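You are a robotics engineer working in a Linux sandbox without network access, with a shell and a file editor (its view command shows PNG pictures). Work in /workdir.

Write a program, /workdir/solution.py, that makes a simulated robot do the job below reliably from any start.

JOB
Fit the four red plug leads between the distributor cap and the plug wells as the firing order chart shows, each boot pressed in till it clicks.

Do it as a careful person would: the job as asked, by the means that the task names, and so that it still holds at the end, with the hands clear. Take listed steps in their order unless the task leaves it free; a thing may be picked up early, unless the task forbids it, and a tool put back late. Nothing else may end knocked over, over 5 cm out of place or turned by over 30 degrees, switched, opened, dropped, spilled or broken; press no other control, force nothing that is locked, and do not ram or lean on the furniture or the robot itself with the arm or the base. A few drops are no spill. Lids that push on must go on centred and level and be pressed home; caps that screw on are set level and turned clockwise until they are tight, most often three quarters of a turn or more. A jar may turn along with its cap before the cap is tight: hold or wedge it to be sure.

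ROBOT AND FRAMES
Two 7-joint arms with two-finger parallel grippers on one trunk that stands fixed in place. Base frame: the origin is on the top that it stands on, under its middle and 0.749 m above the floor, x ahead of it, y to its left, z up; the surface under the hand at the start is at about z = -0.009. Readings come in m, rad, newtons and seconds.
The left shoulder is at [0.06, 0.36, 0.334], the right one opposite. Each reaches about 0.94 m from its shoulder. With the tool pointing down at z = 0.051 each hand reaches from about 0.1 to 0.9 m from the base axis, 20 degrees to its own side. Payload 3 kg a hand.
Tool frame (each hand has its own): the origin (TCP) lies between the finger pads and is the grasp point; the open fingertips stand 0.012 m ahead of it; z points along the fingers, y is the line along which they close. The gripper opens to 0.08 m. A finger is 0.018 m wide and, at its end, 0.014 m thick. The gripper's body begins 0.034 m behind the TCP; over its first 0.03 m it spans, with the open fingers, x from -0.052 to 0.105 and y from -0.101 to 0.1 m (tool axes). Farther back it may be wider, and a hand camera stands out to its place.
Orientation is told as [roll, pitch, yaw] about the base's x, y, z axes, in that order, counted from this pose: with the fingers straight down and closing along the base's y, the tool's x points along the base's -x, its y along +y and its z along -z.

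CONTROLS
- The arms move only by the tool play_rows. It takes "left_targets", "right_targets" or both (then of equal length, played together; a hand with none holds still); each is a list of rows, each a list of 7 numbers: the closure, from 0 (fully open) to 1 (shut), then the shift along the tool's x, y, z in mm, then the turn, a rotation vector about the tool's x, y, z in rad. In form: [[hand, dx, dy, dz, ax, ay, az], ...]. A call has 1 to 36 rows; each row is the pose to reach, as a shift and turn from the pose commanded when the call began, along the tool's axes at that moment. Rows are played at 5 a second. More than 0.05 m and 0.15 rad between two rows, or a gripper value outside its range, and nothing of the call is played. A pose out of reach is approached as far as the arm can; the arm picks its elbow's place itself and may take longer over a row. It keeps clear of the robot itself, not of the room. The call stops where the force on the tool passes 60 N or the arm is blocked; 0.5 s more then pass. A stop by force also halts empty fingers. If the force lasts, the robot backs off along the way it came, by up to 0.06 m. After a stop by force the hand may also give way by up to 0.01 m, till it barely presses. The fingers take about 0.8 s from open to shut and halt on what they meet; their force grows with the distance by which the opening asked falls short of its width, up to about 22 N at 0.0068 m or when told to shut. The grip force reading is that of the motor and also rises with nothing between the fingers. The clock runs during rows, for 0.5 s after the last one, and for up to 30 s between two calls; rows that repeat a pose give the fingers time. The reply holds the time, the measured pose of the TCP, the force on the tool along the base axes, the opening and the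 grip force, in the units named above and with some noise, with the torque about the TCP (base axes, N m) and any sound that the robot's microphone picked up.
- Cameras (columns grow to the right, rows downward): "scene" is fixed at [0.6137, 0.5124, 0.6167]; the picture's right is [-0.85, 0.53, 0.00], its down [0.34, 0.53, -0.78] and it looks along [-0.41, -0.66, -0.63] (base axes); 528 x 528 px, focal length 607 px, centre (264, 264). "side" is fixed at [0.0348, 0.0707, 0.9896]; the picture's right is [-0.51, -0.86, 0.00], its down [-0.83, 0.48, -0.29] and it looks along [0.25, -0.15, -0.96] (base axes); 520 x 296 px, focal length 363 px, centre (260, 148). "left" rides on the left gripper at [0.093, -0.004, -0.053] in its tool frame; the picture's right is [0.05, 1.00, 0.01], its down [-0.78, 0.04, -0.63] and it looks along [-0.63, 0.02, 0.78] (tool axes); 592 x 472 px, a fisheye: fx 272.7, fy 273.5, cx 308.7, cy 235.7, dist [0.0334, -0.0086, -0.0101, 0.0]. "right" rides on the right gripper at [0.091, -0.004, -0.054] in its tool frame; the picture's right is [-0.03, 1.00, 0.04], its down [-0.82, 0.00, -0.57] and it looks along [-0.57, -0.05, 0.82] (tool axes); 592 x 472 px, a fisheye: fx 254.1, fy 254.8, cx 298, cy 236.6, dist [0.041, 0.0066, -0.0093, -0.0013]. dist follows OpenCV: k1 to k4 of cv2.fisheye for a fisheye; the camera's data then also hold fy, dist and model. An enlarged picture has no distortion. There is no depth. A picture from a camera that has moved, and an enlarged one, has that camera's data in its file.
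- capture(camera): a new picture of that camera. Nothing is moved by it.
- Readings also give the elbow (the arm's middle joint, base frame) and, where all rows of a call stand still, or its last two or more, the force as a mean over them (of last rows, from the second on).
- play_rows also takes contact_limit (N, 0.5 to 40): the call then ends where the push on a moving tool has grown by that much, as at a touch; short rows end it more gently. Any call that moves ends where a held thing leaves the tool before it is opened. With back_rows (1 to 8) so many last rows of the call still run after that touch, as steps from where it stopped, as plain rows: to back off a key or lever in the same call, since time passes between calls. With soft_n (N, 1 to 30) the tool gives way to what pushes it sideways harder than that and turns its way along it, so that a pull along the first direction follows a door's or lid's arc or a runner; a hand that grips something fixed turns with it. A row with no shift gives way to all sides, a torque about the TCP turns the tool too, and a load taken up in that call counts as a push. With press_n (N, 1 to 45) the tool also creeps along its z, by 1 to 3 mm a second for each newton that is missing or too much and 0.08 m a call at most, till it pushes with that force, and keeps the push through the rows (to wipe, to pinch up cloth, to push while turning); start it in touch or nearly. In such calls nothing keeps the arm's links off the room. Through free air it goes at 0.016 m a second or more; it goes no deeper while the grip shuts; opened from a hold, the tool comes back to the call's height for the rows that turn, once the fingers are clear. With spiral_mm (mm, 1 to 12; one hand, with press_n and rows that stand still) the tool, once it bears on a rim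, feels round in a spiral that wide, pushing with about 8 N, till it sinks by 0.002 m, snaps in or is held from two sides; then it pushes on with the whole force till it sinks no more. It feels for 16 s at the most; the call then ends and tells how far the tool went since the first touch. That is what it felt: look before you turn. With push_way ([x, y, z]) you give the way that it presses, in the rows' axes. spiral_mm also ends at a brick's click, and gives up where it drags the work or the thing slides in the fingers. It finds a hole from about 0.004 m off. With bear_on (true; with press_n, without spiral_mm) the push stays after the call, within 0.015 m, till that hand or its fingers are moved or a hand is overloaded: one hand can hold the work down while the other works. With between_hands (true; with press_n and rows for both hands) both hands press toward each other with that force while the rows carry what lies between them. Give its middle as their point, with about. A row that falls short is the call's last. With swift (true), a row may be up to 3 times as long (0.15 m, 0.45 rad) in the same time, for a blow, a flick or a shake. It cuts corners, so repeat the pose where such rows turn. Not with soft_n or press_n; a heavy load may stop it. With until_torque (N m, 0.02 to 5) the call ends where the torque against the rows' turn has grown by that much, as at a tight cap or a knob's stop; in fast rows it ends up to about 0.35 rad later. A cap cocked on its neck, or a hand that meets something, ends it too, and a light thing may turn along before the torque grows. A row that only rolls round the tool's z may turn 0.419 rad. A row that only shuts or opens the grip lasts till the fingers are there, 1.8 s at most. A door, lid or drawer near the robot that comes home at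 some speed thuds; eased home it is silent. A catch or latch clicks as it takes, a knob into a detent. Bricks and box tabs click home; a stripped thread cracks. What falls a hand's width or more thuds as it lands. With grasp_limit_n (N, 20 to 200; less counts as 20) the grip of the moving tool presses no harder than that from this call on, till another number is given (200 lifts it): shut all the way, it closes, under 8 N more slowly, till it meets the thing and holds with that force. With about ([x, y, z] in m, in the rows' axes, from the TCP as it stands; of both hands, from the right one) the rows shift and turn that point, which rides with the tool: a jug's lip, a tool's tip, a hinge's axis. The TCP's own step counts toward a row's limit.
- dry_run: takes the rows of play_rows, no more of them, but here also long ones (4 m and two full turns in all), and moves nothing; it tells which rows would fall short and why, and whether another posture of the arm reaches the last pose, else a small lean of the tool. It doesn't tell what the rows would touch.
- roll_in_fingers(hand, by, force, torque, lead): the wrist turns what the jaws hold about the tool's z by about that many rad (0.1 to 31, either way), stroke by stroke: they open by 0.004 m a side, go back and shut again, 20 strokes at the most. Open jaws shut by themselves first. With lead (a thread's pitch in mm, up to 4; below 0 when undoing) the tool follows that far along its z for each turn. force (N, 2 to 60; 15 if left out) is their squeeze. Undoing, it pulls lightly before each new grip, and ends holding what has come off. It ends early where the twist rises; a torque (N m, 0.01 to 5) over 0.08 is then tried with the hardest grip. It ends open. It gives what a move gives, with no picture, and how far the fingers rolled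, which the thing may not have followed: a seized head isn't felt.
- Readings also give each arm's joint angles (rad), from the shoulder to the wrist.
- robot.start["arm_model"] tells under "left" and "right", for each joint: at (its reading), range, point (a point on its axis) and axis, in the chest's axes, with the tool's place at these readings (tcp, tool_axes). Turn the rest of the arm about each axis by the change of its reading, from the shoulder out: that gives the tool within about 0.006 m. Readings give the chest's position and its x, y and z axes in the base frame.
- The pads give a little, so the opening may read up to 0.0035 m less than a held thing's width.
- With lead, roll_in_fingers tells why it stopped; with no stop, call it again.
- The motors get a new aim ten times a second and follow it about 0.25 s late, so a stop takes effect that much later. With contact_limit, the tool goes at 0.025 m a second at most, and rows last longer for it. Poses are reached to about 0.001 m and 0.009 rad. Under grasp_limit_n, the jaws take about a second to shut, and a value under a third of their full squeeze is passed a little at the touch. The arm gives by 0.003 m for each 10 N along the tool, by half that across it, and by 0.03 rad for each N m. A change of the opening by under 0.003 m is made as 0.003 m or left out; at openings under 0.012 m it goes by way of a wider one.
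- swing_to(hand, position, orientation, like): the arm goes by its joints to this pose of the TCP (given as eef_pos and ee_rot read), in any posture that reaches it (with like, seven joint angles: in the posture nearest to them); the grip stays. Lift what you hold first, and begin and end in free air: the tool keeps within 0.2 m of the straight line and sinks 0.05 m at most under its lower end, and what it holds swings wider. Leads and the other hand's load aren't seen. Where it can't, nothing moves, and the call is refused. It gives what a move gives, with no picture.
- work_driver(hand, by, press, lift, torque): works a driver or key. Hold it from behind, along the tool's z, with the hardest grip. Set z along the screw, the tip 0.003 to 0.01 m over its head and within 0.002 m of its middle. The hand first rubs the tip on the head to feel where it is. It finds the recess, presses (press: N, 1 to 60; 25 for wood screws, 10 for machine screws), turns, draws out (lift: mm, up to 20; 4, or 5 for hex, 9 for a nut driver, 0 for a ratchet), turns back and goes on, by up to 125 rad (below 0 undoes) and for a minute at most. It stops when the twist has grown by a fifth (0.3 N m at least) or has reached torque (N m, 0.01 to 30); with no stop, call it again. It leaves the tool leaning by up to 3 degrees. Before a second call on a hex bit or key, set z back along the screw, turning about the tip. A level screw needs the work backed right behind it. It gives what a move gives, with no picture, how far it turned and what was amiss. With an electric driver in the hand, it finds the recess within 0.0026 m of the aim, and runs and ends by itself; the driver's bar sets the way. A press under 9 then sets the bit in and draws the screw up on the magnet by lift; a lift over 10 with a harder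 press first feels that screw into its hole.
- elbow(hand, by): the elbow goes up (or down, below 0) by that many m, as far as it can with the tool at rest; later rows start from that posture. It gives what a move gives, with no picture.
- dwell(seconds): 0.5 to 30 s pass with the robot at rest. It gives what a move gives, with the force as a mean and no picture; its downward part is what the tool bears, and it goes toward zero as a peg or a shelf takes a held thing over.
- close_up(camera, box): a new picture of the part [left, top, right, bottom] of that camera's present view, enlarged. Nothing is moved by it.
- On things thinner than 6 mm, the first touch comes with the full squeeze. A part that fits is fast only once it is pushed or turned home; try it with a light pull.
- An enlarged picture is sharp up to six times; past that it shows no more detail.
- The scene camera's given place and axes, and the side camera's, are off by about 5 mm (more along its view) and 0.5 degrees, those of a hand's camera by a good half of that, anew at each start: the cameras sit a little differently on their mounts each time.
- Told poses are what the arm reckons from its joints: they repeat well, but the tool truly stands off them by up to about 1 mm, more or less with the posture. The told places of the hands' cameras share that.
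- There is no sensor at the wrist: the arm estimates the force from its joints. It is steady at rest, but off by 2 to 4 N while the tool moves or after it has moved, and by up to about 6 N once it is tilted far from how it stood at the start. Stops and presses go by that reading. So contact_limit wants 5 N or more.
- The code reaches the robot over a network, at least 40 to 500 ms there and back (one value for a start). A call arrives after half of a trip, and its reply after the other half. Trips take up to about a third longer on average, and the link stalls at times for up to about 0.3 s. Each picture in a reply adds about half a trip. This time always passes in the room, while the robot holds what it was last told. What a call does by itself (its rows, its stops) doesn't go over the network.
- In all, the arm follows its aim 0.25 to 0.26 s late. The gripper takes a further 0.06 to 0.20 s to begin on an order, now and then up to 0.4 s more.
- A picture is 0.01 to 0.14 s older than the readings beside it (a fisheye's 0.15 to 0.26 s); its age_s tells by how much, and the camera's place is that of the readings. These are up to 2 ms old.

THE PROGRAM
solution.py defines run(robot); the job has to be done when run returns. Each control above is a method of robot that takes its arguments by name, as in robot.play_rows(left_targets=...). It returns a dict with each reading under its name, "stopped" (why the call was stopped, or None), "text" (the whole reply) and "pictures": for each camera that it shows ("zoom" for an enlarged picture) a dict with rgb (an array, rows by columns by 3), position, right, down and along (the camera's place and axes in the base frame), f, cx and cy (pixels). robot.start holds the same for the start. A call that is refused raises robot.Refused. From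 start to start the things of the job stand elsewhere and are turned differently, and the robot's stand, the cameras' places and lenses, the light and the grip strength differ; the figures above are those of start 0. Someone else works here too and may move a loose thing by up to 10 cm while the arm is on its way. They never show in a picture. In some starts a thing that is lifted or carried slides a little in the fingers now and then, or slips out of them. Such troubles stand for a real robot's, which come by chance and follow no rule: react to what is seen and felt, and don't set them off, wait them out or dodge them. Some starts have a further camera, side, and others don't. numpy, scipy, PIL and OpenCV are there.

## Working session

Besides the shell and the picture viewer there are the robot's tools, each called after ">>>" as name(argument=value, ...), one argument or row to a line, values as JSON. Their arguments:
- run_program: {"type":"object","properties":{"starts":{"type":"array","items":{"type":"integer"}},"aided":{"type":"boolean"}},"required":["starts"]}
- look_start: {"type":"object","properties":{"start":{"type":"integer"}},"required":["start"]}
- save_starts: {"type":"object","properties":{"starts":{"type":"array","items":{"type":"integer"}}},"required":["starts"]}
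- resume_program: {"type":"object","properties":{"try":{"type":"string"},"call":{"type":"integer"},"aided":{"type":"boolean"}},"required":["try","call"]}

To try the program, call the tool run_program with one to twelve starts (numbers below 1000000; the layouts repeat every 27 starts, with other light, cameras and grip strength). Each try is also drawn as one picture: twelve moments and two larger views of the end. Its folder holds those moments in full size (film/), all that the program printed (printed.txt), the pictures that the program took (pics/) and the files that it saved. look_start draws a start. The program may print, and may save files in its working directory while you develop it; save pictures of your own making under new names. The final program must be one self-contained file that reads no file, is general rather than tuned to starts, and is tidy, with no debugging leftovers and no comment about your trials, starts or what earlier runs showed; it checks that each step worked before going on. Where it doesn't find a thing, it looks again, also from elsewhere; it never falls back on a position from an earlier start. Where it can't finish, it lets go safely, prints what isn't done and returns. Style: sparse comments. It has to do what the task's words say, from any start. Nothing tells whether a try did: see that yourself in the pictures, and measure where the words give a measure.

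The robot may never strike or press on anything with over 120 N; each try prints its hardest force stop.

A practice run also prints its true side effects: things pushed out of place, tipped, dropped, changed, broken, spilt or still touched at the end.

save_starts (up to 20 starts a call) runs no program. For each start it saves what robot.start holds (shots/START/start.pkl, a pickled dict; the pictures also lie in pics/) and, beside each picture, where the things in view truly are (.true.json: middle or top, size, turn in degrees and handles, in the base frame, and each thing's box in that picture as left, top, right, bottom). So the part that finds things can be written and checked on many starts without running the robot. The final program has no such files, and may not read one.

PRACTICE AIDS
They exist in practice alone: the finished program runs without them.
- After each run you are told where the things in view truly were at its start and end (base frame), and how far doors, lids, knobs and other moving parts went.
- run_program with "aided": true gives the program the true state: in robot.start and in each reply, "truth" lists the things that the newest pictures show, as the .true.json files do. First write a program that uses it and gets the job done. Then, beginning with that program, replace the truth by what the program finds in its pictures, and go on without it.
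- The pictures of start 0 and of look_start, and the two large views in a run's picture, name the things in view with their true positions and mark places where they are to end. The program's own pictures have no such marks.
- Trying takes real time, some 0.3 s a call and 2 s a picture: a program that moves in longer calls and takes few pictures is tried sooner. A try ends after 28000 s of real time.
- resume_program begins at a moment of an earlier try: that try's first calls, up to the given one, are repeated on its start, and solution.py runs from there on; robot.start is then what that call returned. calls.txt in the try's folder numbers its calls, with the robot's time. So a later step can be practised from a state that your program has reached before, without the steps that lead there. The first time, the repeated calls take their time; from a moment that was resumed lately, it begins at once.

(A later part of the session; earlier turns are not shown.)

View /workdir/dev/v2.png

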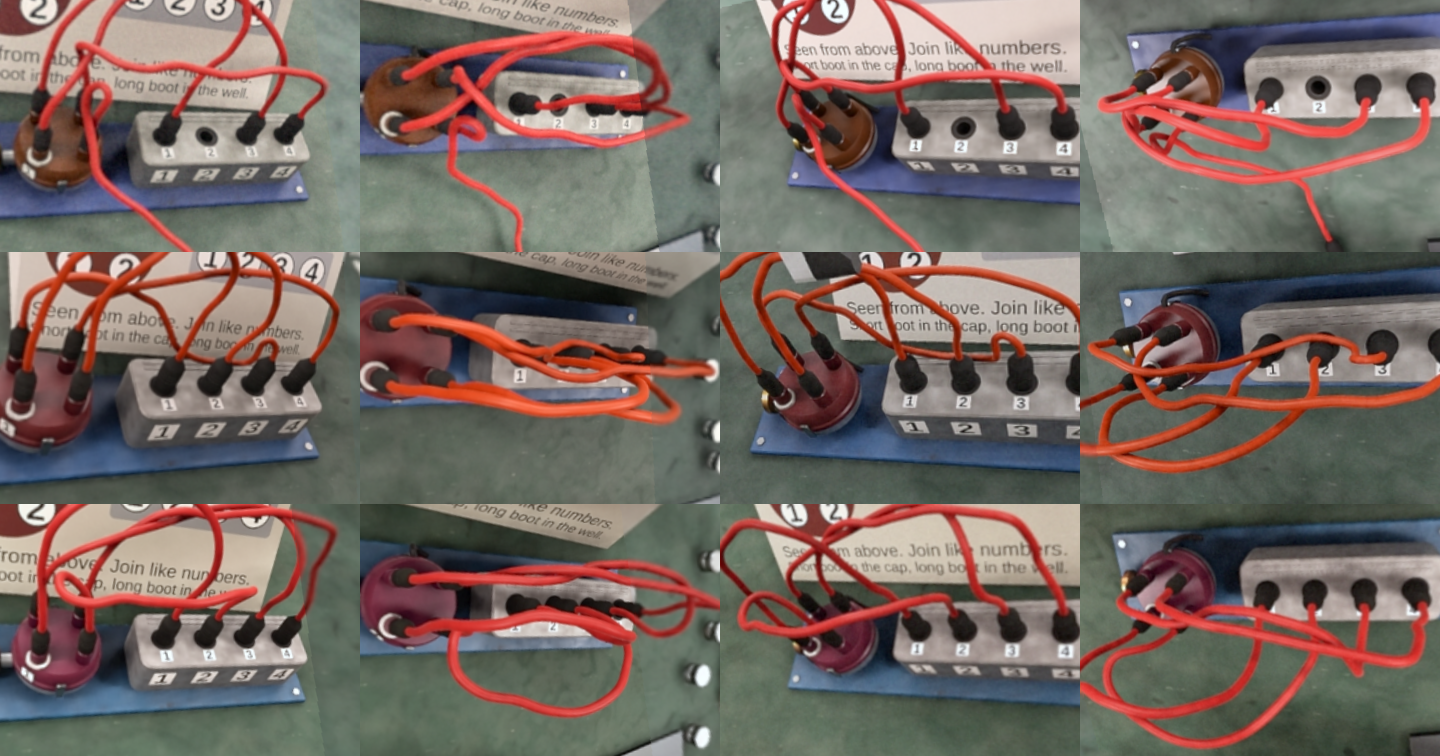

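View /workdir/dev/v.png

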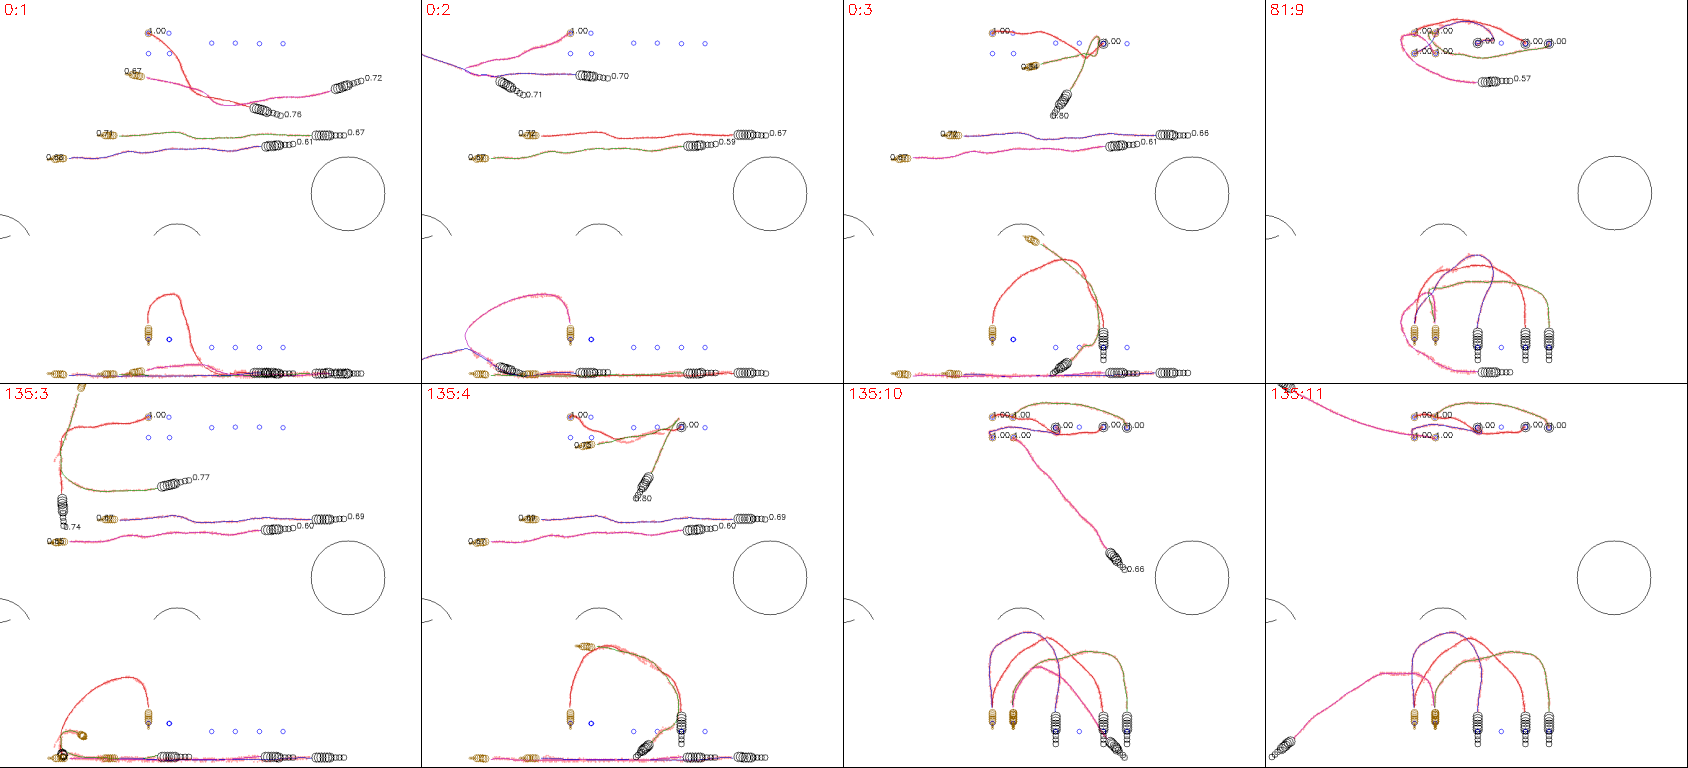

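```bash
cd /workdir && ls dev dev/parts runs && wc -l dev/parts/* && cat dev/parts/20_see.py
```

```text
dev:
a1.py
a2.py
a3.py
a4.py
b1.py
b10.py
b11.py
b12.py
b2.py
b3.py
b4.py
b5.py
b6.py
b7.py
b8.py
b9.py
c1.py
c10.py
c11.py
c12.py
c13.py
c14.py
c15.py
c16.py
c17.py
c18.py
c19.py
c2.py
c20.py
c21.py
c22.py
c23.py
c3.py
c4.py
c5.py
c6.py
c7.py
c8.py
c9.py
common.py
d1.py
d2.py
d3.py
d4.py
d5.py
d6.py
d7.py
dbg.py
e1.py
e10.py
e11.py
e12.py
e13.py
e2.py
e3.py
e4.py
e5.py
e6.py
e7.py
e8.py
e9.py
ed.py
lib0.py
m0.png
m1.png
m2.png
mk.sh
mm.py
mont.py
ov.py
parts
pic.py
sum.py
sum.sh
tr.py
tr.sh
v.png
v2.png
xp_head.py

dev/parts:
00_geo.py
10_stand.py
15_holes.py
17_chart.py
20_see.py
40_arm.py
45_room.py
50_rig.py
60_survey.py
70_plan.py
80_act.py

runs:
014_start1
014_start10
014_start21
014_start22
017_start17
017_start18
017_start19
017_start20
017_start23
017_start24
017_start25
017_start26
020_start0
020_start1
020_start10
020_start17
020_start20
020_start23
020_start26
020_start3
021_start36
021_start37
021_start44
021_start48
021_start53
021_start57
023_start56
023_start58
023_start59
023_start60
023_start61
023_start62
024_start65
024_start66
024_start67
024_start68
024_start69
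024_start70
025_start72
025_start73
025_start76
025_start78
025_start79
025_start81
026_start0
026_start135
026_start20
026_start53
026_start78
026_start81
   160 dev/parts/00_geo.py
    60 dev/parts/10_stand.py
    68 dev/parts/15_holes.py
    72 dev/parts/17_chart.py
   444 dev/parts/20_see.py
    91 dev/parts/40_arm.py
    41 dev/parts/45_room.py
   323 dev/parts/50_rig.py
   157 dev/parts/60_survey.py
   308 dev/parts/70_plan.py
   321 dev/parts/80_act.py
  2045 total


# ---------------------------------------------------------------- cables

CABLE_RADIUS = 0.0035
RIDGE_SCALES = np.array([1.6, 2.6, 4.2, 6.8])


def fused(wide, enlarged):
    """One picture with the field of the first and the detail of the second."""
    axes = dict(zip(("right", "down", "along"), wide.pose.R.T))
    view = View(dict(axes, rgb=0, position=wide.pose.p, f=400, cx=420, cy=350, model="fisheye", dist=[0]), wide.camera)
    points = view.pose.p + view.rays(grid(np.arange(640), np.arange(840))[..., ::-1])
    pixels = enlarged.project(points)
    view.rgb = np.where(enlarged.shows(pixels)[..., None], sample(enlarged.rgb, pixels), wide.colours(points))
    view.robot = wide.robot
    return view


def unhidden(view):
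    """Mask of the pixels that the robot does not cover."""
    rows, columns = view.rgb.shape[:2]
    pixels = grid(np.arange(3.5, rows, 8), np.arange(3.5, columns, 8))[..., ::-1]
    centres, radii = view.robot[:, :3] - view.pose.p, view.robot[:, 3]
    ahead = norm(centres) > radii + 0.015
    covered = view.rays(pixels) @ centres[ahead].T > np.sqrt(norm(centres[ahead]) ** 2 - radii[ahead] ** 2)
    return cv2.resize(np.float32(view.shows(pixels) & ~covered.any(axis=-1)), (columns, rows))


def features(view):
    """Channels that are high on rubber, on brass, on red cable and wherever the view is free."""
    if view.maps is None:
        r, g, b = np.moveaxis(view.rgb, -1, 0)
        light = view.rgb.max(axis=-1) + 1.5 * np.maximum(0, blur(g - (r + b) / 2, 1))
        brass = 0.85 * g - b - 0.5 * np.maximum(0, r - 1.35 * g) - np.maximum(0, g - r)
        view.maps = np.dstack([-light, np.maximum(brass, 0), np.maximum(r - 1.2 * np.maximum(g, b), 0) / 3, unhidden(view)])
    return view.maps


def ridges(view):
    """How much each pixel looks like the middle of a red cable, at four apparent widths; -1 where hidden."""
    if view.ridges is None:
        red, free = features(view)[..., 2], features(view)[..., 3]
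        red, layers = red * 46 / max(np.percentile(red, 99.7), 20), []
        for sigma in RIDGE_SCALES:
            smooth = blur(red, sigma)
            xx, yy, xy = (cv2.Sobel(smooth, -1, *order) / 4 for order in ((2, 0), (0, 2), (1, 1)))
            bend = sigma ** 2 * (np.hypot((xx - yy) / 2, xy) - (xx + yy) / 2)
            layers.append(np.where(free > 0.9, np.tanh(np.maximum(bend, 0) / 11) * ramp(red, 8, 20), -1))
        view.ridges = np.dstack(layers).astype(np.float32)
    return view.ridges


def cable_seen(view, points):
    values = sample(ridges(view) + 1, view.project(points)) - 1
    size = 0.65 * CABLE_RADIUS * view.f[0] / norm(points - view.pose.p)
    layer = np.searchsorted(np.sqrt(RIDGE_SCALES[1:] * RIDGE_SCALES[:-1]), size)
    return np.take_along_axis(values, layer[..., None], axis=-1)[..., 0]


def cable_score(views, points):
    values = np.array([cable_seen(view, points) for view in views])
    return np.maximum(values, 0).sum(axis=0) / np.maximum(np.sum(values >= 0, axis=0), 0.6 * len(views))


def thinned(points, cell):
    """Indices of the first point in each cell of space, in their order."""
    return np.sort(np.unique(np.floor(points / cell).astype(np.int64) @ [1, 1 << 16, 1 << 32], return_index=True)[1])


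def cable_cloud(views, stand):
    """Points on the cables' middle lines."""
    heights = stand.table + np.arange(0.001, 0.33, 0.0025)
    found, scores = [], []
    for view in views:
        ridge = ridges(view)[..., :3].max(axis=-1)
        pixels = np.argwhere((ridge > 0.5) & (ridge > ndimage.maximum_filter(ridge, 3) - 0.02))[::3, ::-1]
        rays = view.rays(pixels)
        rays = rays[rays[:, 2] < -0.3]
        points = view.pose.p + rays[:, None] * ((heights - view.pose.p[2]) / rays[:, 2:])[..., None]
        misses = np.zeros(points.shape[:2])
        for other in views:
            alive = misses < 2
            misses[alive] += np.abs(cable_seen(other, points[alive])) < 0.1 if alive.any() else 0
        score = np.zeros(points.shape[:2])
        if np.any(misses < 2):
            score[misses < 2] = cable_score(views, points[misses < 2])
        found.append(points[np.arange(len(points)), score.argmax(axis=1)])
        scores.append(score.max(axis=1))
    found, scores = np.vstack(found), np.concatenate(scores)
    found = found[np.argsort(-scores)[:np.sum(scores > 0.55)]]
    found = found[stand_distance(found, stand) > 0.001]
    found = found[thinned(found, 0.003)]
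    return found[cKDTree(found).query_ball_point(found, 0.012, return_length=True) > 3]


# ---------------------------------------------------------------- boots

@dataclass
class Kind:
    """A boot's outline: where its chamfer, plug, body and cone end, counted from the tip, and their radii."""
    name: str
    chamfer: float
    plug: float
    body: float
    length: float
    tip_radius: float
    plug_radius: float
    radius: float
    cone_radius: float
    root_radius: float

    def scaled(self, s):
        return Kind(self.name, *(s * v for v in list(vars(self).values())[1:]))


SHORT = Kind("short", 0.002, 0.0133, 0.035, 0.0462, 0.0022, 0.0036, 0.0078, 0.007, 0.00405)
LONG = Kind("long", 0.002, 0.0318, 0.0618, 0.072, 0.0058, 0.0072, 0.0101, 0.0096, 0.004)


@dataclass(eq=False)
class Boot:
    """`way` points from the cable to the tip."""
    kind: Kind
    tip: np.ndarray
    way: np.ndarray
    score: float = 0.0
    hole: int = None

    @property
    def seated(self):
        return self.hole is not None

    def at(self, distance):
        return self.tip - np.multiply.outer(distance, self.way)

    @property
    def root(self):
        return self.at(self.kind.length)

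    @property
    def middle(self):
        return self.at((self.kind.plug + self.kind.body) / 2)

    def balls(self):
        k = self.kind
        plug = np.linspace(k.plug_radius, k.plug, 4)
        body = np.linspace(k.plug + 0.004, k.body, 6)
        return np.vstack([spheres(self.at(plug), k.plug_radius), spheres(self.at(body), k.radius)])

    def clear_of(self, others):
        return all(sphere_gap(self.balls()[:, :3], other.balls()).min() > 0 for other in others)

    def moved(self, pose):
        return Boot(self.kind, pose.world(self.tip), pose.R @ self.way, self.score)


def outline(kind, tips, ways, eye, margin, density=1):
    """Points just inside and outside the edges that boots show to an eye, and the channel that tells them apart."""
    k = kind
    ahead = np.sum((tips - eye) * ways, axis=1)[:, None]
    toward = across(eye - tips, ways)
    reach = np.maximum(norm(toward), 1e-3)[:, None]
    toward = toward / reach
    sideways = np.cross(ways, toward)
    plug = int(k.name == "short")
    slope = (k.root_radius - k.cone_radius) / (k.length - k.body)
    sides = [(t, k.plug_radius, 0, plug) for t in np.linspace(1.5 * k.chamfer, 0.75 * k.plug, density * (4 - plug))]
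    sides += [(t, k.radius, 0, 0) for t in np.linspace(k.plug + 0.001, k.body - 0.001, 5 * density)]
    sides += [(k.length - d, k.root_radius - slope * d, slope, 0) for d in np.linspace(0, 0.009, density + 2)[1:-1]]
    sides += [(k.length + 0.006, CABLE_RADIUS, 0, 2)]
    edges = [(t, r, np.clip((r + m * (ahead - t)) / reach, -1, 1), 0, 1, channel) for t, r, m, channel in sides]
    behind = np.sign(ahead - k.plug)
    blunt = np.abs(ahead) > reach
    edges += [(k.chamfer * blunt, np.where(blunt, k.plug_radius, k.tip_radius), np.sign(ahead) * c, -1, 0, plug)
              for c in (0.99, 0.85)]
    edges += [(k.plug, k.radius, behind * (0.5 + 0.2 * plug), -1, 0.3, 0)]
    edges += [(k.length, k.root_radius, c + 0 * ahead, -1, 0, 2) for c in (0.99, 0.93)]
    edges += [(k.plug, np.where(behind > 0, k.radius, k.plug_radius), 0.98 + 0 * ahead, 1, 0, 1)] * plug
    t, r, cos, along, out, channel = (np.hstack([np.broadcast_to(v, ahead.shape) for v in column] * 2)[..., None]
                                      for column in zip(*edges))
    sin = np.sqrt(1 - cos ** 2) * np.repeat([1, -1], len(edges))[:, None]
    radial = cos * toward[:, None] + sin * sideways[:, None]
    points = tips[:, None] - t * ways[:, None] + r * radial
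    step = margin * (out * radial - along * ways[:, None])
    return np.stack([points - step, points + step]), channel[0, :, 0]


def boot_scores(views, kind, tips, ways, margin):
    total = count = 0
    for view in views:
        sigma = max(0.7, round(0.6 * margin * view.f[0] / np.median(norm(tips - view.pose.p))))
        if sigma not in view.soft:
            view.soft[sigma] = blur(features(view), sigma)
        points, channel = outline(kind, tips, ways, view.pose.p, margin)
        values = sample(view.soft[sigma], view.project(points))
        inner, outer = values[:, :, np.arange(len(channel)), channel]
        contrast = np.maximum((inner - outer) / (np.abs(inner - outer) + 6), -0.3)
        contrast = np.where(channel == 0, np.minimum(contrast, ramp(inner, -130, -80)), contrast)
        contrast -= (channel != 2) * ramp(values[0, ..., 2], 15, 35) * 0.5
        free = values[..., 3].min(axis=0)
        total = total + np.mean(free * contrast + (1 - free) * 0.1, axis=1)
        count = count + np.mean(free + (1 - free) * 0.3, axis=1)
    return total / count


def best_views(views, point, count):
    def merit(view):
        return sample(features(view), view.project(point))[3] * view.f[0] / norm(point - view.pose.p)

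    return sorted(views, key=merit)[-count:]


def fit_boot(views, boot, shift, tilt, margins=(0.003, 0.002, 0.0013, 0.0013), tries=150):
    """The pose near a guess that best matches the pictures; shift and tilt are the spreads searched, per axis."""
    random = np.random.default_rng(1)
    half = boot.kind.length / 2
    mean = np.concatenate([boot.at(half), boot.way])
    root = np.diag(np.concatenate([np.broadcast_to(shift, 3), np.broadcast_to(tilt, 3)]))
    covariance = root @ root
    for margin in np.repeat(margins, 2):
        x = np.vstack([mean, random.multivariate_normal(mean, covariance, tries)])
        x[:, 3:] = unit(x[:, 3:])
        scores = boot_scores(views, boot.kind, x[:, :3] + half * x[:, 3:], x[:, 3:], margin)
        best = x[np.argsort(-scores)[:12]]
        covariance = 0.85 * (best - mean).T @ (best - mean) / len(best) + 0.1 * covariance
        mean, tries = best.mean(axis=0), min(tries, 150)
    way = unit(mean[3:])
    tip = mean[:3] + half * way
    return Boot(boot.kind, tip, way, boot_scores(views, boot.kind, tip[None], way[None], margins[-1])[0])


def true_edges(view, boot, reach):
    """Where the picture has the boot's edges, within `reach` of its outline: pixels, normals and weights."""
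    points, channel = outline(boot.kind, boot.tip[None], boot.way[None], view.pose.p, reach, 4)
    inner, outer = view.project(points[:, 0])
    share, rows = np.linspace(0, 1, 61), np.arange(len(inner))
    pixels = inner[:, None] + share[:, None] * (outer - inner)[:, None]
    pace = 60 / norm(outer - inner)[:, None]
    signal = sample(blur(features(view), 1.2), pixels)[rows, :, channel]
    steep = norm(np.gradient(sample(blur(view.rgb, 1), pixels), axis=1)) * pace
    steep = ndimage.gaussian_filter1d(steep, 0.7 * pace.mean(), axis=1)
    falling = np.maximum(-np.gradient(signal, axis=1) * pace, 0)
    peak = np.argmax(np.sqrt(steep * falling) * np.exp(-6 * (share - 0.5) ** 2), axis=1)
    around = steep * (np.abs(np.arange(61) - peak[:, None]) < 3 * pace)
    mass = np.maximum(around - 0.6 * around.max(axis=1)[:, None], 1e-9)
    found = inner + (mass @ share / mass.sum(axis=1))[:, None] * (outer - inner)
    weights = ramp(steep[rows, peak], 3, 25) * ramp(falling[rows, peak], 0.5, 2) * sample(features(view), found)[:, 3]
    return found, unit(outer - inner), weights


def measure_held(views, guess):
    """The boot's pose in the fingers, from pictures in tool axes; its score is the share of its edges that fit."""
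    kind, grip = guess.kind, guess.tip @ guess.way
    axes = frame(guess.way, [0, 1, 0])
    spread = np.array([0.001, 0.002, 0.005, 0.03, 0.13])

    def posed(x):
        way = unit(guess.way + x[..., 3:] @ axes[:, :2].T)
        return Boot(kind, guess.at(grip) + x[..., :3] @ axes.T + grip * way, way)

    def misses(x, edges):
        boot = posed(x[None])
        pixels = [view.project(outline(kind, boot.tip, boot.way, view.pose.p, 0, 4)[0][0, 0]) for view in views]
        return np.array([np.sum((at - found) * normals, axis=1) * norm(view.pose.p) / view.f[0]
                         for view, at, (found, normals, _) in zip(views, pixels, edges)])

    def residuals(x, edges, weights, noise):
        off = misses(x, edges) / noise
        return np.append(0.5 * weights * off / np.sqrt(1 + off ** 2 / 4), x / spread)

    starts = np.random.default_rng(4).normal(0, spread, (6000, 5))
    scores = boot_scores(views, kind, posed(starts).tip, posed(starts).way, 0.0015)
    fits = []
    for x in starts[np.argsort(0.005 * norm(starts / spread) ** 2 - scores)[:5]]:
        for reach, noise in ((0.003, 5e-4), (0.002, 3e-4), (0.0015, 2e-4)):
            edges = [true_edges(view, posed(x), reach) for view in views]
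            weights = np.array([edge[2] for edge in edges])
            x = least_squares(residuals, x, x_scale=spread, max_nfev=6, args=(edges, weights, noise)).x
        fits.append(posed(x))
        fits[-1].score = np.mean(np.sqrt(weights) * np.exp(-(misses(x, edges) / 5e-4) ** 2))
    return max(fits, key=lambda boot: boot.score)


def boot_candidates(views, cloud, kinds, known, play):
    """Boots that may begin within about `play` of a cable, other than the known ones."""
    tree = cKDTree(cloud)
    roots = cloud[thinned(cloud, 0.005)]
    roots = roots[sphere_gap(roots, spheres([boot.root for boot in known], 0.012)) > 0]
    ways = np.array([np.linalg.svd(cloud[near] - cloud[near].mean(axis=0), full_matrices=False)[2][0]
                     for near in tree.query_ball_point(roots, 0.016 + 2 * play)])
    roots, ways = np.repeat(np.vstack([roots, roots]), 40, axis=0), np.repeat(np.vstack([ways, -ways]), 40, axis=0)
    random = np.random.default_rng(2)
    roots = random.normal(roots + ways * random.uniform(0, 0.007, (len(ways), 1)), play)
    ways = unit(random.normal(ways, 0.2))
    cores = roots[:, None] + ways[:, None] * np.array([[0.006], [0.016], [0.028]])
    values = np.array([sample(features(view), view.project(cores)) for view in views])
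    light = np.sum(np.minimum(-values[..., 0], 110) * values[..., 3], axis=(0, 2)) + 110
    keep = np.argsort(light / (values[..., 3].sum(axis=(0, 2)) + 1))[:2500]
    roots, ways = roots[keep], ways[keep]
    for kind in kinds:
        tips = roots + kind.length * ways
        scores = boot_scores(views, kind, tips, ways, 0.003)
        for _ in range(10):
            k = scores.argmax()
            if scores[k] < 0.15:
                break
            near = best_views(views, tips[k], 5)
            fan = unit(ways[k] + random.normal(0, 0.15, (500, 3)))
            ends = roots[k] + random.normal(0, 0.0015, fan.shape) + kind.length * fan
            best = boot_scores(near, kind, ends, fan, 0.003).argmax()
            boot = fit_boot(near, Boot(kind, ends[best], fan[best]), 0.002, 0.08)
            if boot.score > 0.3:
                yield from (boot, fit_boot(near, Boot(kind, boot.root, -boot.way), 0.003, 0.1, tries=500))
            scores[norm(roots - roots[k]) + 0.02 * norm(ways - ways[k]) < 0.022] = -1


def find_boots(views, cloud, kinds, known):
    """The known boots and those at the cables' other ends."""
    boots, candidates = known, []
    for play, least in ((0, 0.3), (0.006, 0.52)):
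        sure = [boot for boot in boots if boot.score > least]
        if len(sure) < 8:
            candidates += [boot for boot in boot_candidates(views, cloud, kinds, sure, play) if boot.score > least]
        boots = list(known)
        for boot in sorted(candidates, key=lambda boot: -boot.score):
            if boot.clear_of(boots) and sum(other.kind.name == boot.kind.name for other in boots) < 4:
                boots.append(boot)
    return boots


# ---------------------------------------------------------------- whole leads

STEP = 0.008


@dataclass(eq=False)
class Lead:
    short: Boot
    long: Boot
    line: np.ndarray

    @property
    def length(self):
        return norm(np.diff(self.line, axis=0)).sum()

    @property
    def course(self):
        """The middle line from tip to tip."""
        return np.vstack([np.linspace(self.short.tip, self.short.root, 7), self.line[1:-1],
                          np.linspace(self.long.root, self.long.tip, 10)])

    def mate(self, boot):
        return self.long if boot.kind.name == "short" else self.short

    def has(self, boot):
        return any(norm(end.middle - boot.middle) < 0.013 for end in (self.short, self.long))


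def follow_cable(views, start, boots, leads):
    """Smooth lines along red cable from a boot, one step longer each time, as (lines, costs), the best first."""
    random = np.random.default_rng(3)
    cover = np.vstack([boot.balls() for boot in boots])
    taken = spheres([point for lead in leads for point in np.linspace(lead.line[:-1], lead.line[1:], 3, axis=1)], 0.004)
    lines, ways, costs = start.root[None, None], -start.way[None], np.zeros(1)
    for _ in range(int(0.52 / STEP)):
        parent = random.integers(0, len(ways), 5000)
        new = unit(ways[parent] + random.normal(0, 0.2, (len(parent), 3)))
        points = lines[parent, -1] + STEP * new
        miss = np.maximum(ramp(cable_score(views, points), 0.75, 0.15), 0.6 * (sphere_gap(points, taken) < 0))
        miss *= np.where(sphere_gap(points, cover) < 0.008, 0.5, 1)
        total = costs[parent] + miss + 1.5 * norm(new - ways[parent]) ** 2
        keep = np.argsort(total)
        keep = keep[thinned(points[keep] + 0.012 * new[keep], 0.004)[:250]]
        lines, ways, costs = np.hstack([lines[parent[keep]], points[keep, None]]), new[keep], total[keep]
        yield lines, costs


def arrivals(traces, end):
    """The (cost per step, line) of the traces that lead into a boot."""
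    for lines, costs in traces:
        off, ways = lines[:, -1] - end.root, unit(lines[:, -1] - lines[:, -2])
        final = costs + (norm(across(off, end.way)) / 0.004) ** 2 + 3 * norm(ways - end.way) ** 2
        final[norm(off) > STEP] = np.inf
        if final.min() < np.inf:
            yield final.min() / lines.shape[1], np.vstack([lines[final.argmin(), :-1], end.root])


def centred(views, line):
    """The line moved onto the cable's middle."""
    smooth = line.copy()
    smooth[2:-2] = ndimage.gaussian_filter1d(line, 1.2, axis=0)[2:-2]
    axes, around = frame(np.gradient(smooth, axis=0), [0.3, 0.1, 1]), np.linspace(-0.004, 0.004, 13)
    points = smooth[:, None] + grid(around, around, [0]).reshape(-1, 3) @ axes.transpose(0, 2, 1)
    scores = ndimage.gaussian_filter1d(cable_score(views, points), 1.2, axis=0)
    weights = np.maximum(scores - 0.9 * scores.max(axis=1)[:, None], 1e-9)[..., None]
    return np.sum(points * weights, axis=1) / weights.sum(axis=1)


def lead_of(start, end, line):
    return Lead(start, end, line) if start.kind.name == "short" else Lead(end, start, line[::-1])


def pair_up(traces, wells, lengths):
    """The leads that the traces make of their boots; all are of one length, and `lengths` gathers the measures of it."""
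    shorts, longs = ([boot for boot in traces if boot.kind.name == name] for name in ("short", "long"))
    taken, options = [wells[short.hole] for short in shorts if short.seated], []
    for short in shorts:
        fitted = [long for long in longs if short.seated and long.hole == wells[short.hole]]
        found = [(cost, lead_of(start, end, line)) for long in fitted or longs if fitted or long.hole not in taken
                 for start, end in ((short, long), (long, short)) for cost, line in arrivals(traces[start], end)]
        lengths += [lead.length for cost, lead in sorted(found, key=lambda option: option[0])[:1] if cost < 0.4]
        options += found
    costs, best = np.full((len(shorts), len(longs)), 0.55), {}
    for cost, lead in options if lengths else ():
        cost += 0.1 * ((lead.length - np.median(lengths)) / 0.025) ** 2
        pair = shorts.index(lead.short), longs.index(lead.long)
        if cost < costs[pair]:
            costs[pair], best[pair] = cost, lead
    dbg('links', costs.round(2).tolist())
    return [best[pair] for pair in zip(*linear_sum_assignment(costs)) if pair in best]


def link_boots(views, boots, kinds, wells, lengths):
    """Pair the boots along their cables; where a boot's mate is hidden, it lies where the cable ends."""
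    def single(boot):
        return not any(lead.has(boot) for lead in leads)

    leads, filled = [], [boot.hole for boot in boots if boot.seated]
    for _ in range(2):
        traces = {boot: list(follow_cable(views, boot, boots, leads)) for boot in boots if single(boot)}
        leads += pair_up(traces, wells, lengths)
    waiting = [boot for boot in traces if boot.hole in wells and wells[boot.hole] not in filled]
    for boot in [boot for boot in traces if not boot.seated] + waiting if lengths else ():
        lines, costs = traces[boot][:round(np.median(lengths) / STEP)][-1]
        if len(leads) < 4 and costs[0] < 0.4 * len(lines[0]) and single(boot):
            kind, way = kinds[boot.kind.name == "short"], unit(lines[0, -1] - lines[0, -4])
            guess = Boot(kind, lines[0, -1] + kind.length * way, way)
            mates = [mate for mate in waiting if kind.name == "short" and norm(mate.root - guess.root) < 0.07]
            mates.append(fit_boot(best_views(views, guess.middle, 5), guess, 0.005, 0.15, tries=1500))
            if mates[0].clear_of([end for lead in leads for end in (lead.short, lead.long)]):
                leads.append(lead_of(boot, mates[0], lines[0]))
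            dbg('guessed', kind.name, costs[0] / len(lines[0]), mates[0].score)
    return [replace(lead, line=centred(views, lead.line)) for lead in leads]
```

```bash
cd /workdir && cat dev/parts/60_survey.py; cat dev/d5.py; cat dev/ed.py; cat dev/dbg.py
```

```text
# ---------------------------------------------------------------- getting to know the work

def locate_stand(rig):
    def both(goals):
        lines = {h: rig.pose(h).line_to(goals[h], 0.04, 0.13) for h in HANDS}
        n = max(map(len, lines.values())) + 1
        rows = {h + "_targets": rig.rows(h, lines[h] + [goals[h]] * (n - len(lines[h]))) for h in HANDS}
        if rig.take(rig.robot.play_rows(**rows)):
            raise Trouble("the arms were stopped on their way up")

    both({h: Pose(rig.pose(h).R, np.append(rig.pose(h).p[:2], 0.38)) for h in HANDS})
    views = []
    for x, y, pitch in ((0.42, 0.21, 0.75), (0.3, 0.21, 0.3), (0.45, 0.35, 0.6), (0.36, 0.16, 0.5)):
        both({h: Pose(turn([0, pitch, 0]) @ TOOL_DOWN, np.array([x, side * y, 0.37]))
              for h, side in zip(HANDS, (1, -1))})
        views += [rig.look(h) for h in HANDS]
        if len(views) == 2:
            for view in views:
                rig.white[view.camera] = white_of(view)
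                view.rgb /= rig.white[view.camera]
        else:
            rig.stand = find_stand(views)
            if rig.stand:
                return
    raise Trouble("the engine stand was not found")


def measure_stand(rig):
    """Measure the holes from several sides with both cameras; gives the pictures."""
    stand = rig.stand
    wells, cap = stand.holes[:4].mean(axis=0), stand.holes[4:].mean(axis=0)
    middle = 0.62 * wells + 0.38 * cap
    views = []
    for hand, side in zip(HANDS, (1, -1)):
        shots = [(middle, [0, 0, 0.3], 0, 0.17), (cap, [-0.02, 0.03, 0.19], 1.1, 0.06),
                 (wells, [-0.02, -0.04, 0.2], -1.1, 0.11), (middle, [-0.17, 0, 0.24], 0, 0.17),
                 (middle, [-0.15, 0.2 * side, 0.38], 0, 0.17), (middle, [0.08, 0.16 * side, 0.38], 0, 0.17)]
        rig.park(other_hand(hand))
        for target, offset, yaw, radius in shots:
            if rig.peer(hand, target + stand.pose.R @ offset, target, stand.pose.R @ turn(-yaw * UP)[:, 1], 0.2):
                views.append(rig.zoom(hand, target, radius * stand.scale))
    rig.stand, rig.trim = adjust(views, [spot_holes(view, stand, 0.02) for view in views], stand)
    for view in views:
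        view.pose = view.pose.then(rig.trim[view.camera])
    return views


def read_wiring(rig, views):
    """The (number, tower, well) of each lead, in an order that keeps the fitted ones out of the hands' way."""
    stand = rig.stand
    for hand, y in (("right", 0.05), ("right", -0.12), ("left", 0.22), ("left", 0.0), ("left", 0.35), ("right", -0.3)):
        rig.park(other_hand(hand))
        target = stand.pose.world(np.array([0.14, y, 0.12]))
        if rig.peer(hand, stand.pose.world(np.array([-0.17, 0.7 * y, 0.36])), target, stand.pose.R[:, 1]):
            clockwise = read_chart(rig.zoom(hand, target, 0.3))
            if clockwise:
                break
    else:
        raise Trouble("the chart could not be read")
    first, wells = ringed_tower(views, stand), read_wells(views, stand)
    wiring = [(n, 4 + (first + clockwise.index(n) - clockwise.index(1)) % 4, wells.index(n)) for n in (1, 2, 3, 4)]
    far_side = [2, 1 if stand.pose.p[1] < 0.12 else -1, 0]
    return sorted(wiring, key=lambda item: -TOWERS[item[1] - 4] @ far_side)


def scan(rig, stray):
    """Pictures of the bench from six places, which vary by about `stray`."""
    sides = {"left": (0.22, (0.17, 0.31, 0.46)), "right": (-0.13, (0.2, 0.37, 0.52))}
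    hands = sorted(HANDS, key=lambda h: abs(rig.pose(h).p[1] - rig.stand.pose.p[1]) + rig.pose(h).p[2])
    views = {}
    for hand in hands + hands[:1]:
        offset, places = sides[hand]
        y = rig.stand.pose.p[1] + offset
        target = np.array([0.29, y - 0.15 * offset, 0.05])
        for x in places:
            if x not in views and rig.peer(hand, rig.random.normal([x, y, 0.46], [stray, stray, 0.3 * stray]), target):
                enlarged = rig.zoom(hand, target, 0.35)
                views[x] = fused(rig.look(hand), enlarged)
    if len(views) < 4:
        rig.soft[:, 3] -= 0.008  # an arm that is hemmed in by cables may pass closer next time
        raise Trouble("the cameras could not be brought over the bench")
    return list(views.values())


def bystanders(views, stand):
    """Spheres that cover the light things beside and behind the stand, which hide the bench in every picture."""
    local = grid(np.arange(-0.3, 0.2, 0.008), np.arange(-0.44, 0.42, 0.008), np.arange(0.005, 0.14, 0.01))
    points = stand.pose.world(local)
    seen = hidden = 0
    for view in views:
        pixels = view.project(points)
        free = sample(features(view), pixels)[..., 3] > 0.9
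        light = sample(cv2.morphologyEx(view.rgb.min(axis=-1), cv2.MORPH_CLOSE, np.ones((5, 5))), pixels)
        if free[..., 0].any():
            seen, hidden = seen + free, hidden + free * (light > 1.6 * np.median(light[..., 0][free[..., 0]]))
    solid = (seen >= 3) & (hidden >= 0.8 * seen)
    solid[..., :3] = ndimage.binary_opening(solid[..., 2], np.ones((2, 2)))[..., None]
    solid = np.minimum.accumulate(solid, axis=-1)
    x, y = local[..., 0] / stand.scale, local[..., 1] / stand.scale
    apart = (x > 0.06) | (y < -0.2) | ((x > 0) & (y > 0.2))
    return spheres(points[solid & ~ndimage.binary_erosion(solid) & apart] - 0.005 * UP, 0.009)


@dataclass
class Bench:
    """How the leads lie at present."""
    cloud: np.ndarray
    boots: list
    leads: list
    things: np.ndarray
    table: float

    def obstacles(self, without=None):
        """Spheres for what must not be touched, and for the cables in the air, which give way."""
        cloud = np.vstack([self.cloud] + [lead.line for lead in self.leads])
        boots = self.boots
        if without:
            cloud = cloud[sphere_gap(cloud, spheres(without.line, 0)) > 0.0065]
            boots = [boot for boot in boots if boot is not without.short and boot is not without.long or boot.seated]
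        low = cloud[:, 2] < self.table + 0.025
        hard = [self.things, spheres(cloud[low], CABLE_RADIUS)] + [boot.balls() for boot in boots]
        return np.vstack(hard), spheres(cloud[~low], CABLE_RADIUS)

    def covering(self, lead):
        """The loose leads that lie on a lead, each with the first point of its course that they cover."""
        mine = lead.course
        for other in (other for other in self.leads if other is not lead and not other.long.seated):
            theirs = np.linspace(other.course[:-1], other.course[1:], 4, axis=1).reshape(-1, 3)
            off = theirs[cKDTree(theirs[:, :2]).query(mine[:, :2])[1]] - mine
            depths = np.maximum(off[:, 2] - 0.001, 0) * (norm(off[:, :2]) < 0.006)
            if depths.sum() > 0.003:
                yield other, np.flatnonzero(depths)[0]

    def burden(self, lead):
        """How much a lead is covered by others; this counts more near its short boot."""
        return sum(1.5 - first / len(lead.course) for _, first in self.covering(lead))


def seat_score(views, boot):
    """How clearly a cable still rises from a boot that was pressed home."""
    around = np.linspace(-0.003, 0.003, 5)
    return cable_score(views, boot.root + grid(around, around, [0.008, 0.014])).max(axis=(0, 1)).mean()


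def study(views, stand, seated, wiring, lengths):
    cloud, kinds = cable_cloud(views, stand), [SHORT.scaled(stand.scale), LONG.scaled(stand.scale)]
    if len(cloud) < 20:
        raise Trouble("no leads are in view")
    boots = find_boots(views, cloud, kinds, seated)
    leads = link_boots(views, boots, kinds, {tower: well for _, tower, well in wiring}, lengths)
    boots = [boot for boot in (boots if len(leads) < 4 else seated) if not any(lead.has(boot) for lead in leads)]
    boots += [boot for lead in leads for boot in (lead.short, lead.long)]
    for boot in boots:
        boot.tip[2] += max(0, stand.table - 0.0005 - np.min(boot.balls() @ [0, 0, 1, -1]))
    return Bench(cloud, boots, leads, bystanders(views, stand), stand.table)
exec(open('/workdir/dev/common.py').read())
W=[(3,5,2),(4,6,3),(1,4,0),(2,7,1)]; ims=[]; LOG=[]
def dbg(*a): LOG.append(a)
for a in sys.argv[1:]:
    d,n=a.split(':')
    for n in n.split(','):
        o=scan_of('runs/'+d,int(n)); t=time.time(); LOG.clear()
        B=study(o['views'],o['stand'],o['seated'],W,[.393]*8)
        c=np.array(LOG[0][1])
        print(d,n,' '.join('%s%s(%.3f,%.1f)'%(l.short.hole,l.long.hole,l.length,B.burden(l)) for l in B.leads).replace('None','-'),np.min(c,axis=1).tolist(),[x[1:] for x in LOG[1:] if len(x[1])],'%.0fs'%(time.time()-t))
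        o.update(boots=B.boots,leads=B.leads,cloud=B.cloud); ims.append(cv2.resize(topview(o)[40:],None,fx=.62,fy=.62,interpolation=cv2.INTER_AREA))
save('v',ims,min(4,len(ims)))
def sub(p, a, b, new):
    p='/workdir/dev/parts/'+p+'.py'; s=open(p).read(); i=s.index(a); j=s.index(b,i) if b else len(s); open(p,'w').write(s[:i]+new+s[j:])
def rep(p, a, b):
    p='/workdir/dev/parts/'+p+'.py'; s=open(p).read(); assert s.count(a)==1,(a,s.count(a)); open(p,'w').write(s.replace(a,b))


# ================= DEV ONLY
import pickle as _pk, time as _time, traceback as _tb, zlib as _zl
np.set_printoptions(precision=4, suppress=True, linewidth=200)
_LOG = []
def dbg(*a):
    open("dbg.txt", "a").write(" ".join(str(x) for x in a) + "\n")
class _Rec:
    def __init__(s, r):
        s._r = r; s.start = r.start; s.Refused = r.Refused; s.calls = []
    def __getattr__(s, name):
        def f(**kw):
            try: out = getattr(s._r, name)(**kw)
            except s._r.Refused as e:
                s.calls.append((name, kw, str(e))); dbg("#%d" % len(s.calls), name, "REFUSED", e); raise
            s.calls.append((name, kw, out if len(s.calls) < 2 else {k: v for k, v in out.items() if k != "pictures"}))
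            h = kw.get("hand") or ("left" if "left_targets" in kw else "right")
            if "time_s" in out and name in ("play_rows", "swing_to"):
                ex = [x for x in out["text"].split("\n") if not x.startswith(("left_", "right_", "chest", "time_s", "stops so far", "left joints", "right joints"))]
                e = ""
                if "like" in kw: e = "dq %.2f" % np.abs(np.array(kw["like"]) - out[h + "_joint angles"]).max()
                dbg("#%d" % len(s.calls), name, h, out["time_s"], out[h + "_eef_pos"], "F", out[h + "_ft_force"], "w", out[h + "_width"], "q", np.round(out[h + "_joint angles"], 2), e, *ex)
            else: dbg("#%d" % len(s.calls), name, kw.get("camera", ""), kw.get("box", ""))
            return out
        return f
_run = run
def run(robot):
    r = _Rec(robot); t = _time.process_time()
    try: _run(r)
    except Exception:
        dbg(_tb.format_exc()); print("CRASH", _tb.format_exc()[-300:])
    import resource
    dbg("cpu", round(_time.process_time() - t), "rssMB", resource.getrusage(0).ru_maxrss // 1000)
    for i in range(0, len(r.calls), 40):
        open("rec%02d.bin" % (i // 40), "wb").write(_zl.compress(_pk.dumps((r.start if i == 0 else None, r.calls[i:i + 40])), 1))
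def _plain(o):
    if isinstance(o, dict): return {k: _plain(v) for k, v in o.items()}
    if isinstance(o, (list, tuple)): return [_plain(v) for v in o]
    if type(o).__name__ in ("View", "Pose", "Stand", "Boot", "Lead", "Kind"):
        d = {k: _plain(v) for k, v in vars(o).items() if k not in ("maps", "ridges", "soft")}
        if "rgb" in d: d["rgb"] = np.clip(d["rgb"] + .5, 0, 255).astype(np.uint8)
        return dict(d, _cls=type(o).__name__)
    return o
def keep(name, o):
    open(name + ".bin", "wb").write(_zl.compress(_pk.dumps(_plain(o)), 1))
def describe(p,S):
    g=p.grasp; y=g.pose.R[:,1]; h=S.pose.R.T@heading_of(p.goal)
    return '%s c%.1f g%.1f sl%d ro%d sk%d az%d'%(p.hand[0],p.cost,g.cost,round(np.degrees(np.arccos(g.held.way[2]))),round(np.degrees(np.arcsin(y[2]))),round(np.degrees(np.arcsin(y@p.boot.way))),round(np.degrees(np.arctan2(h[1],h[0]))))
```

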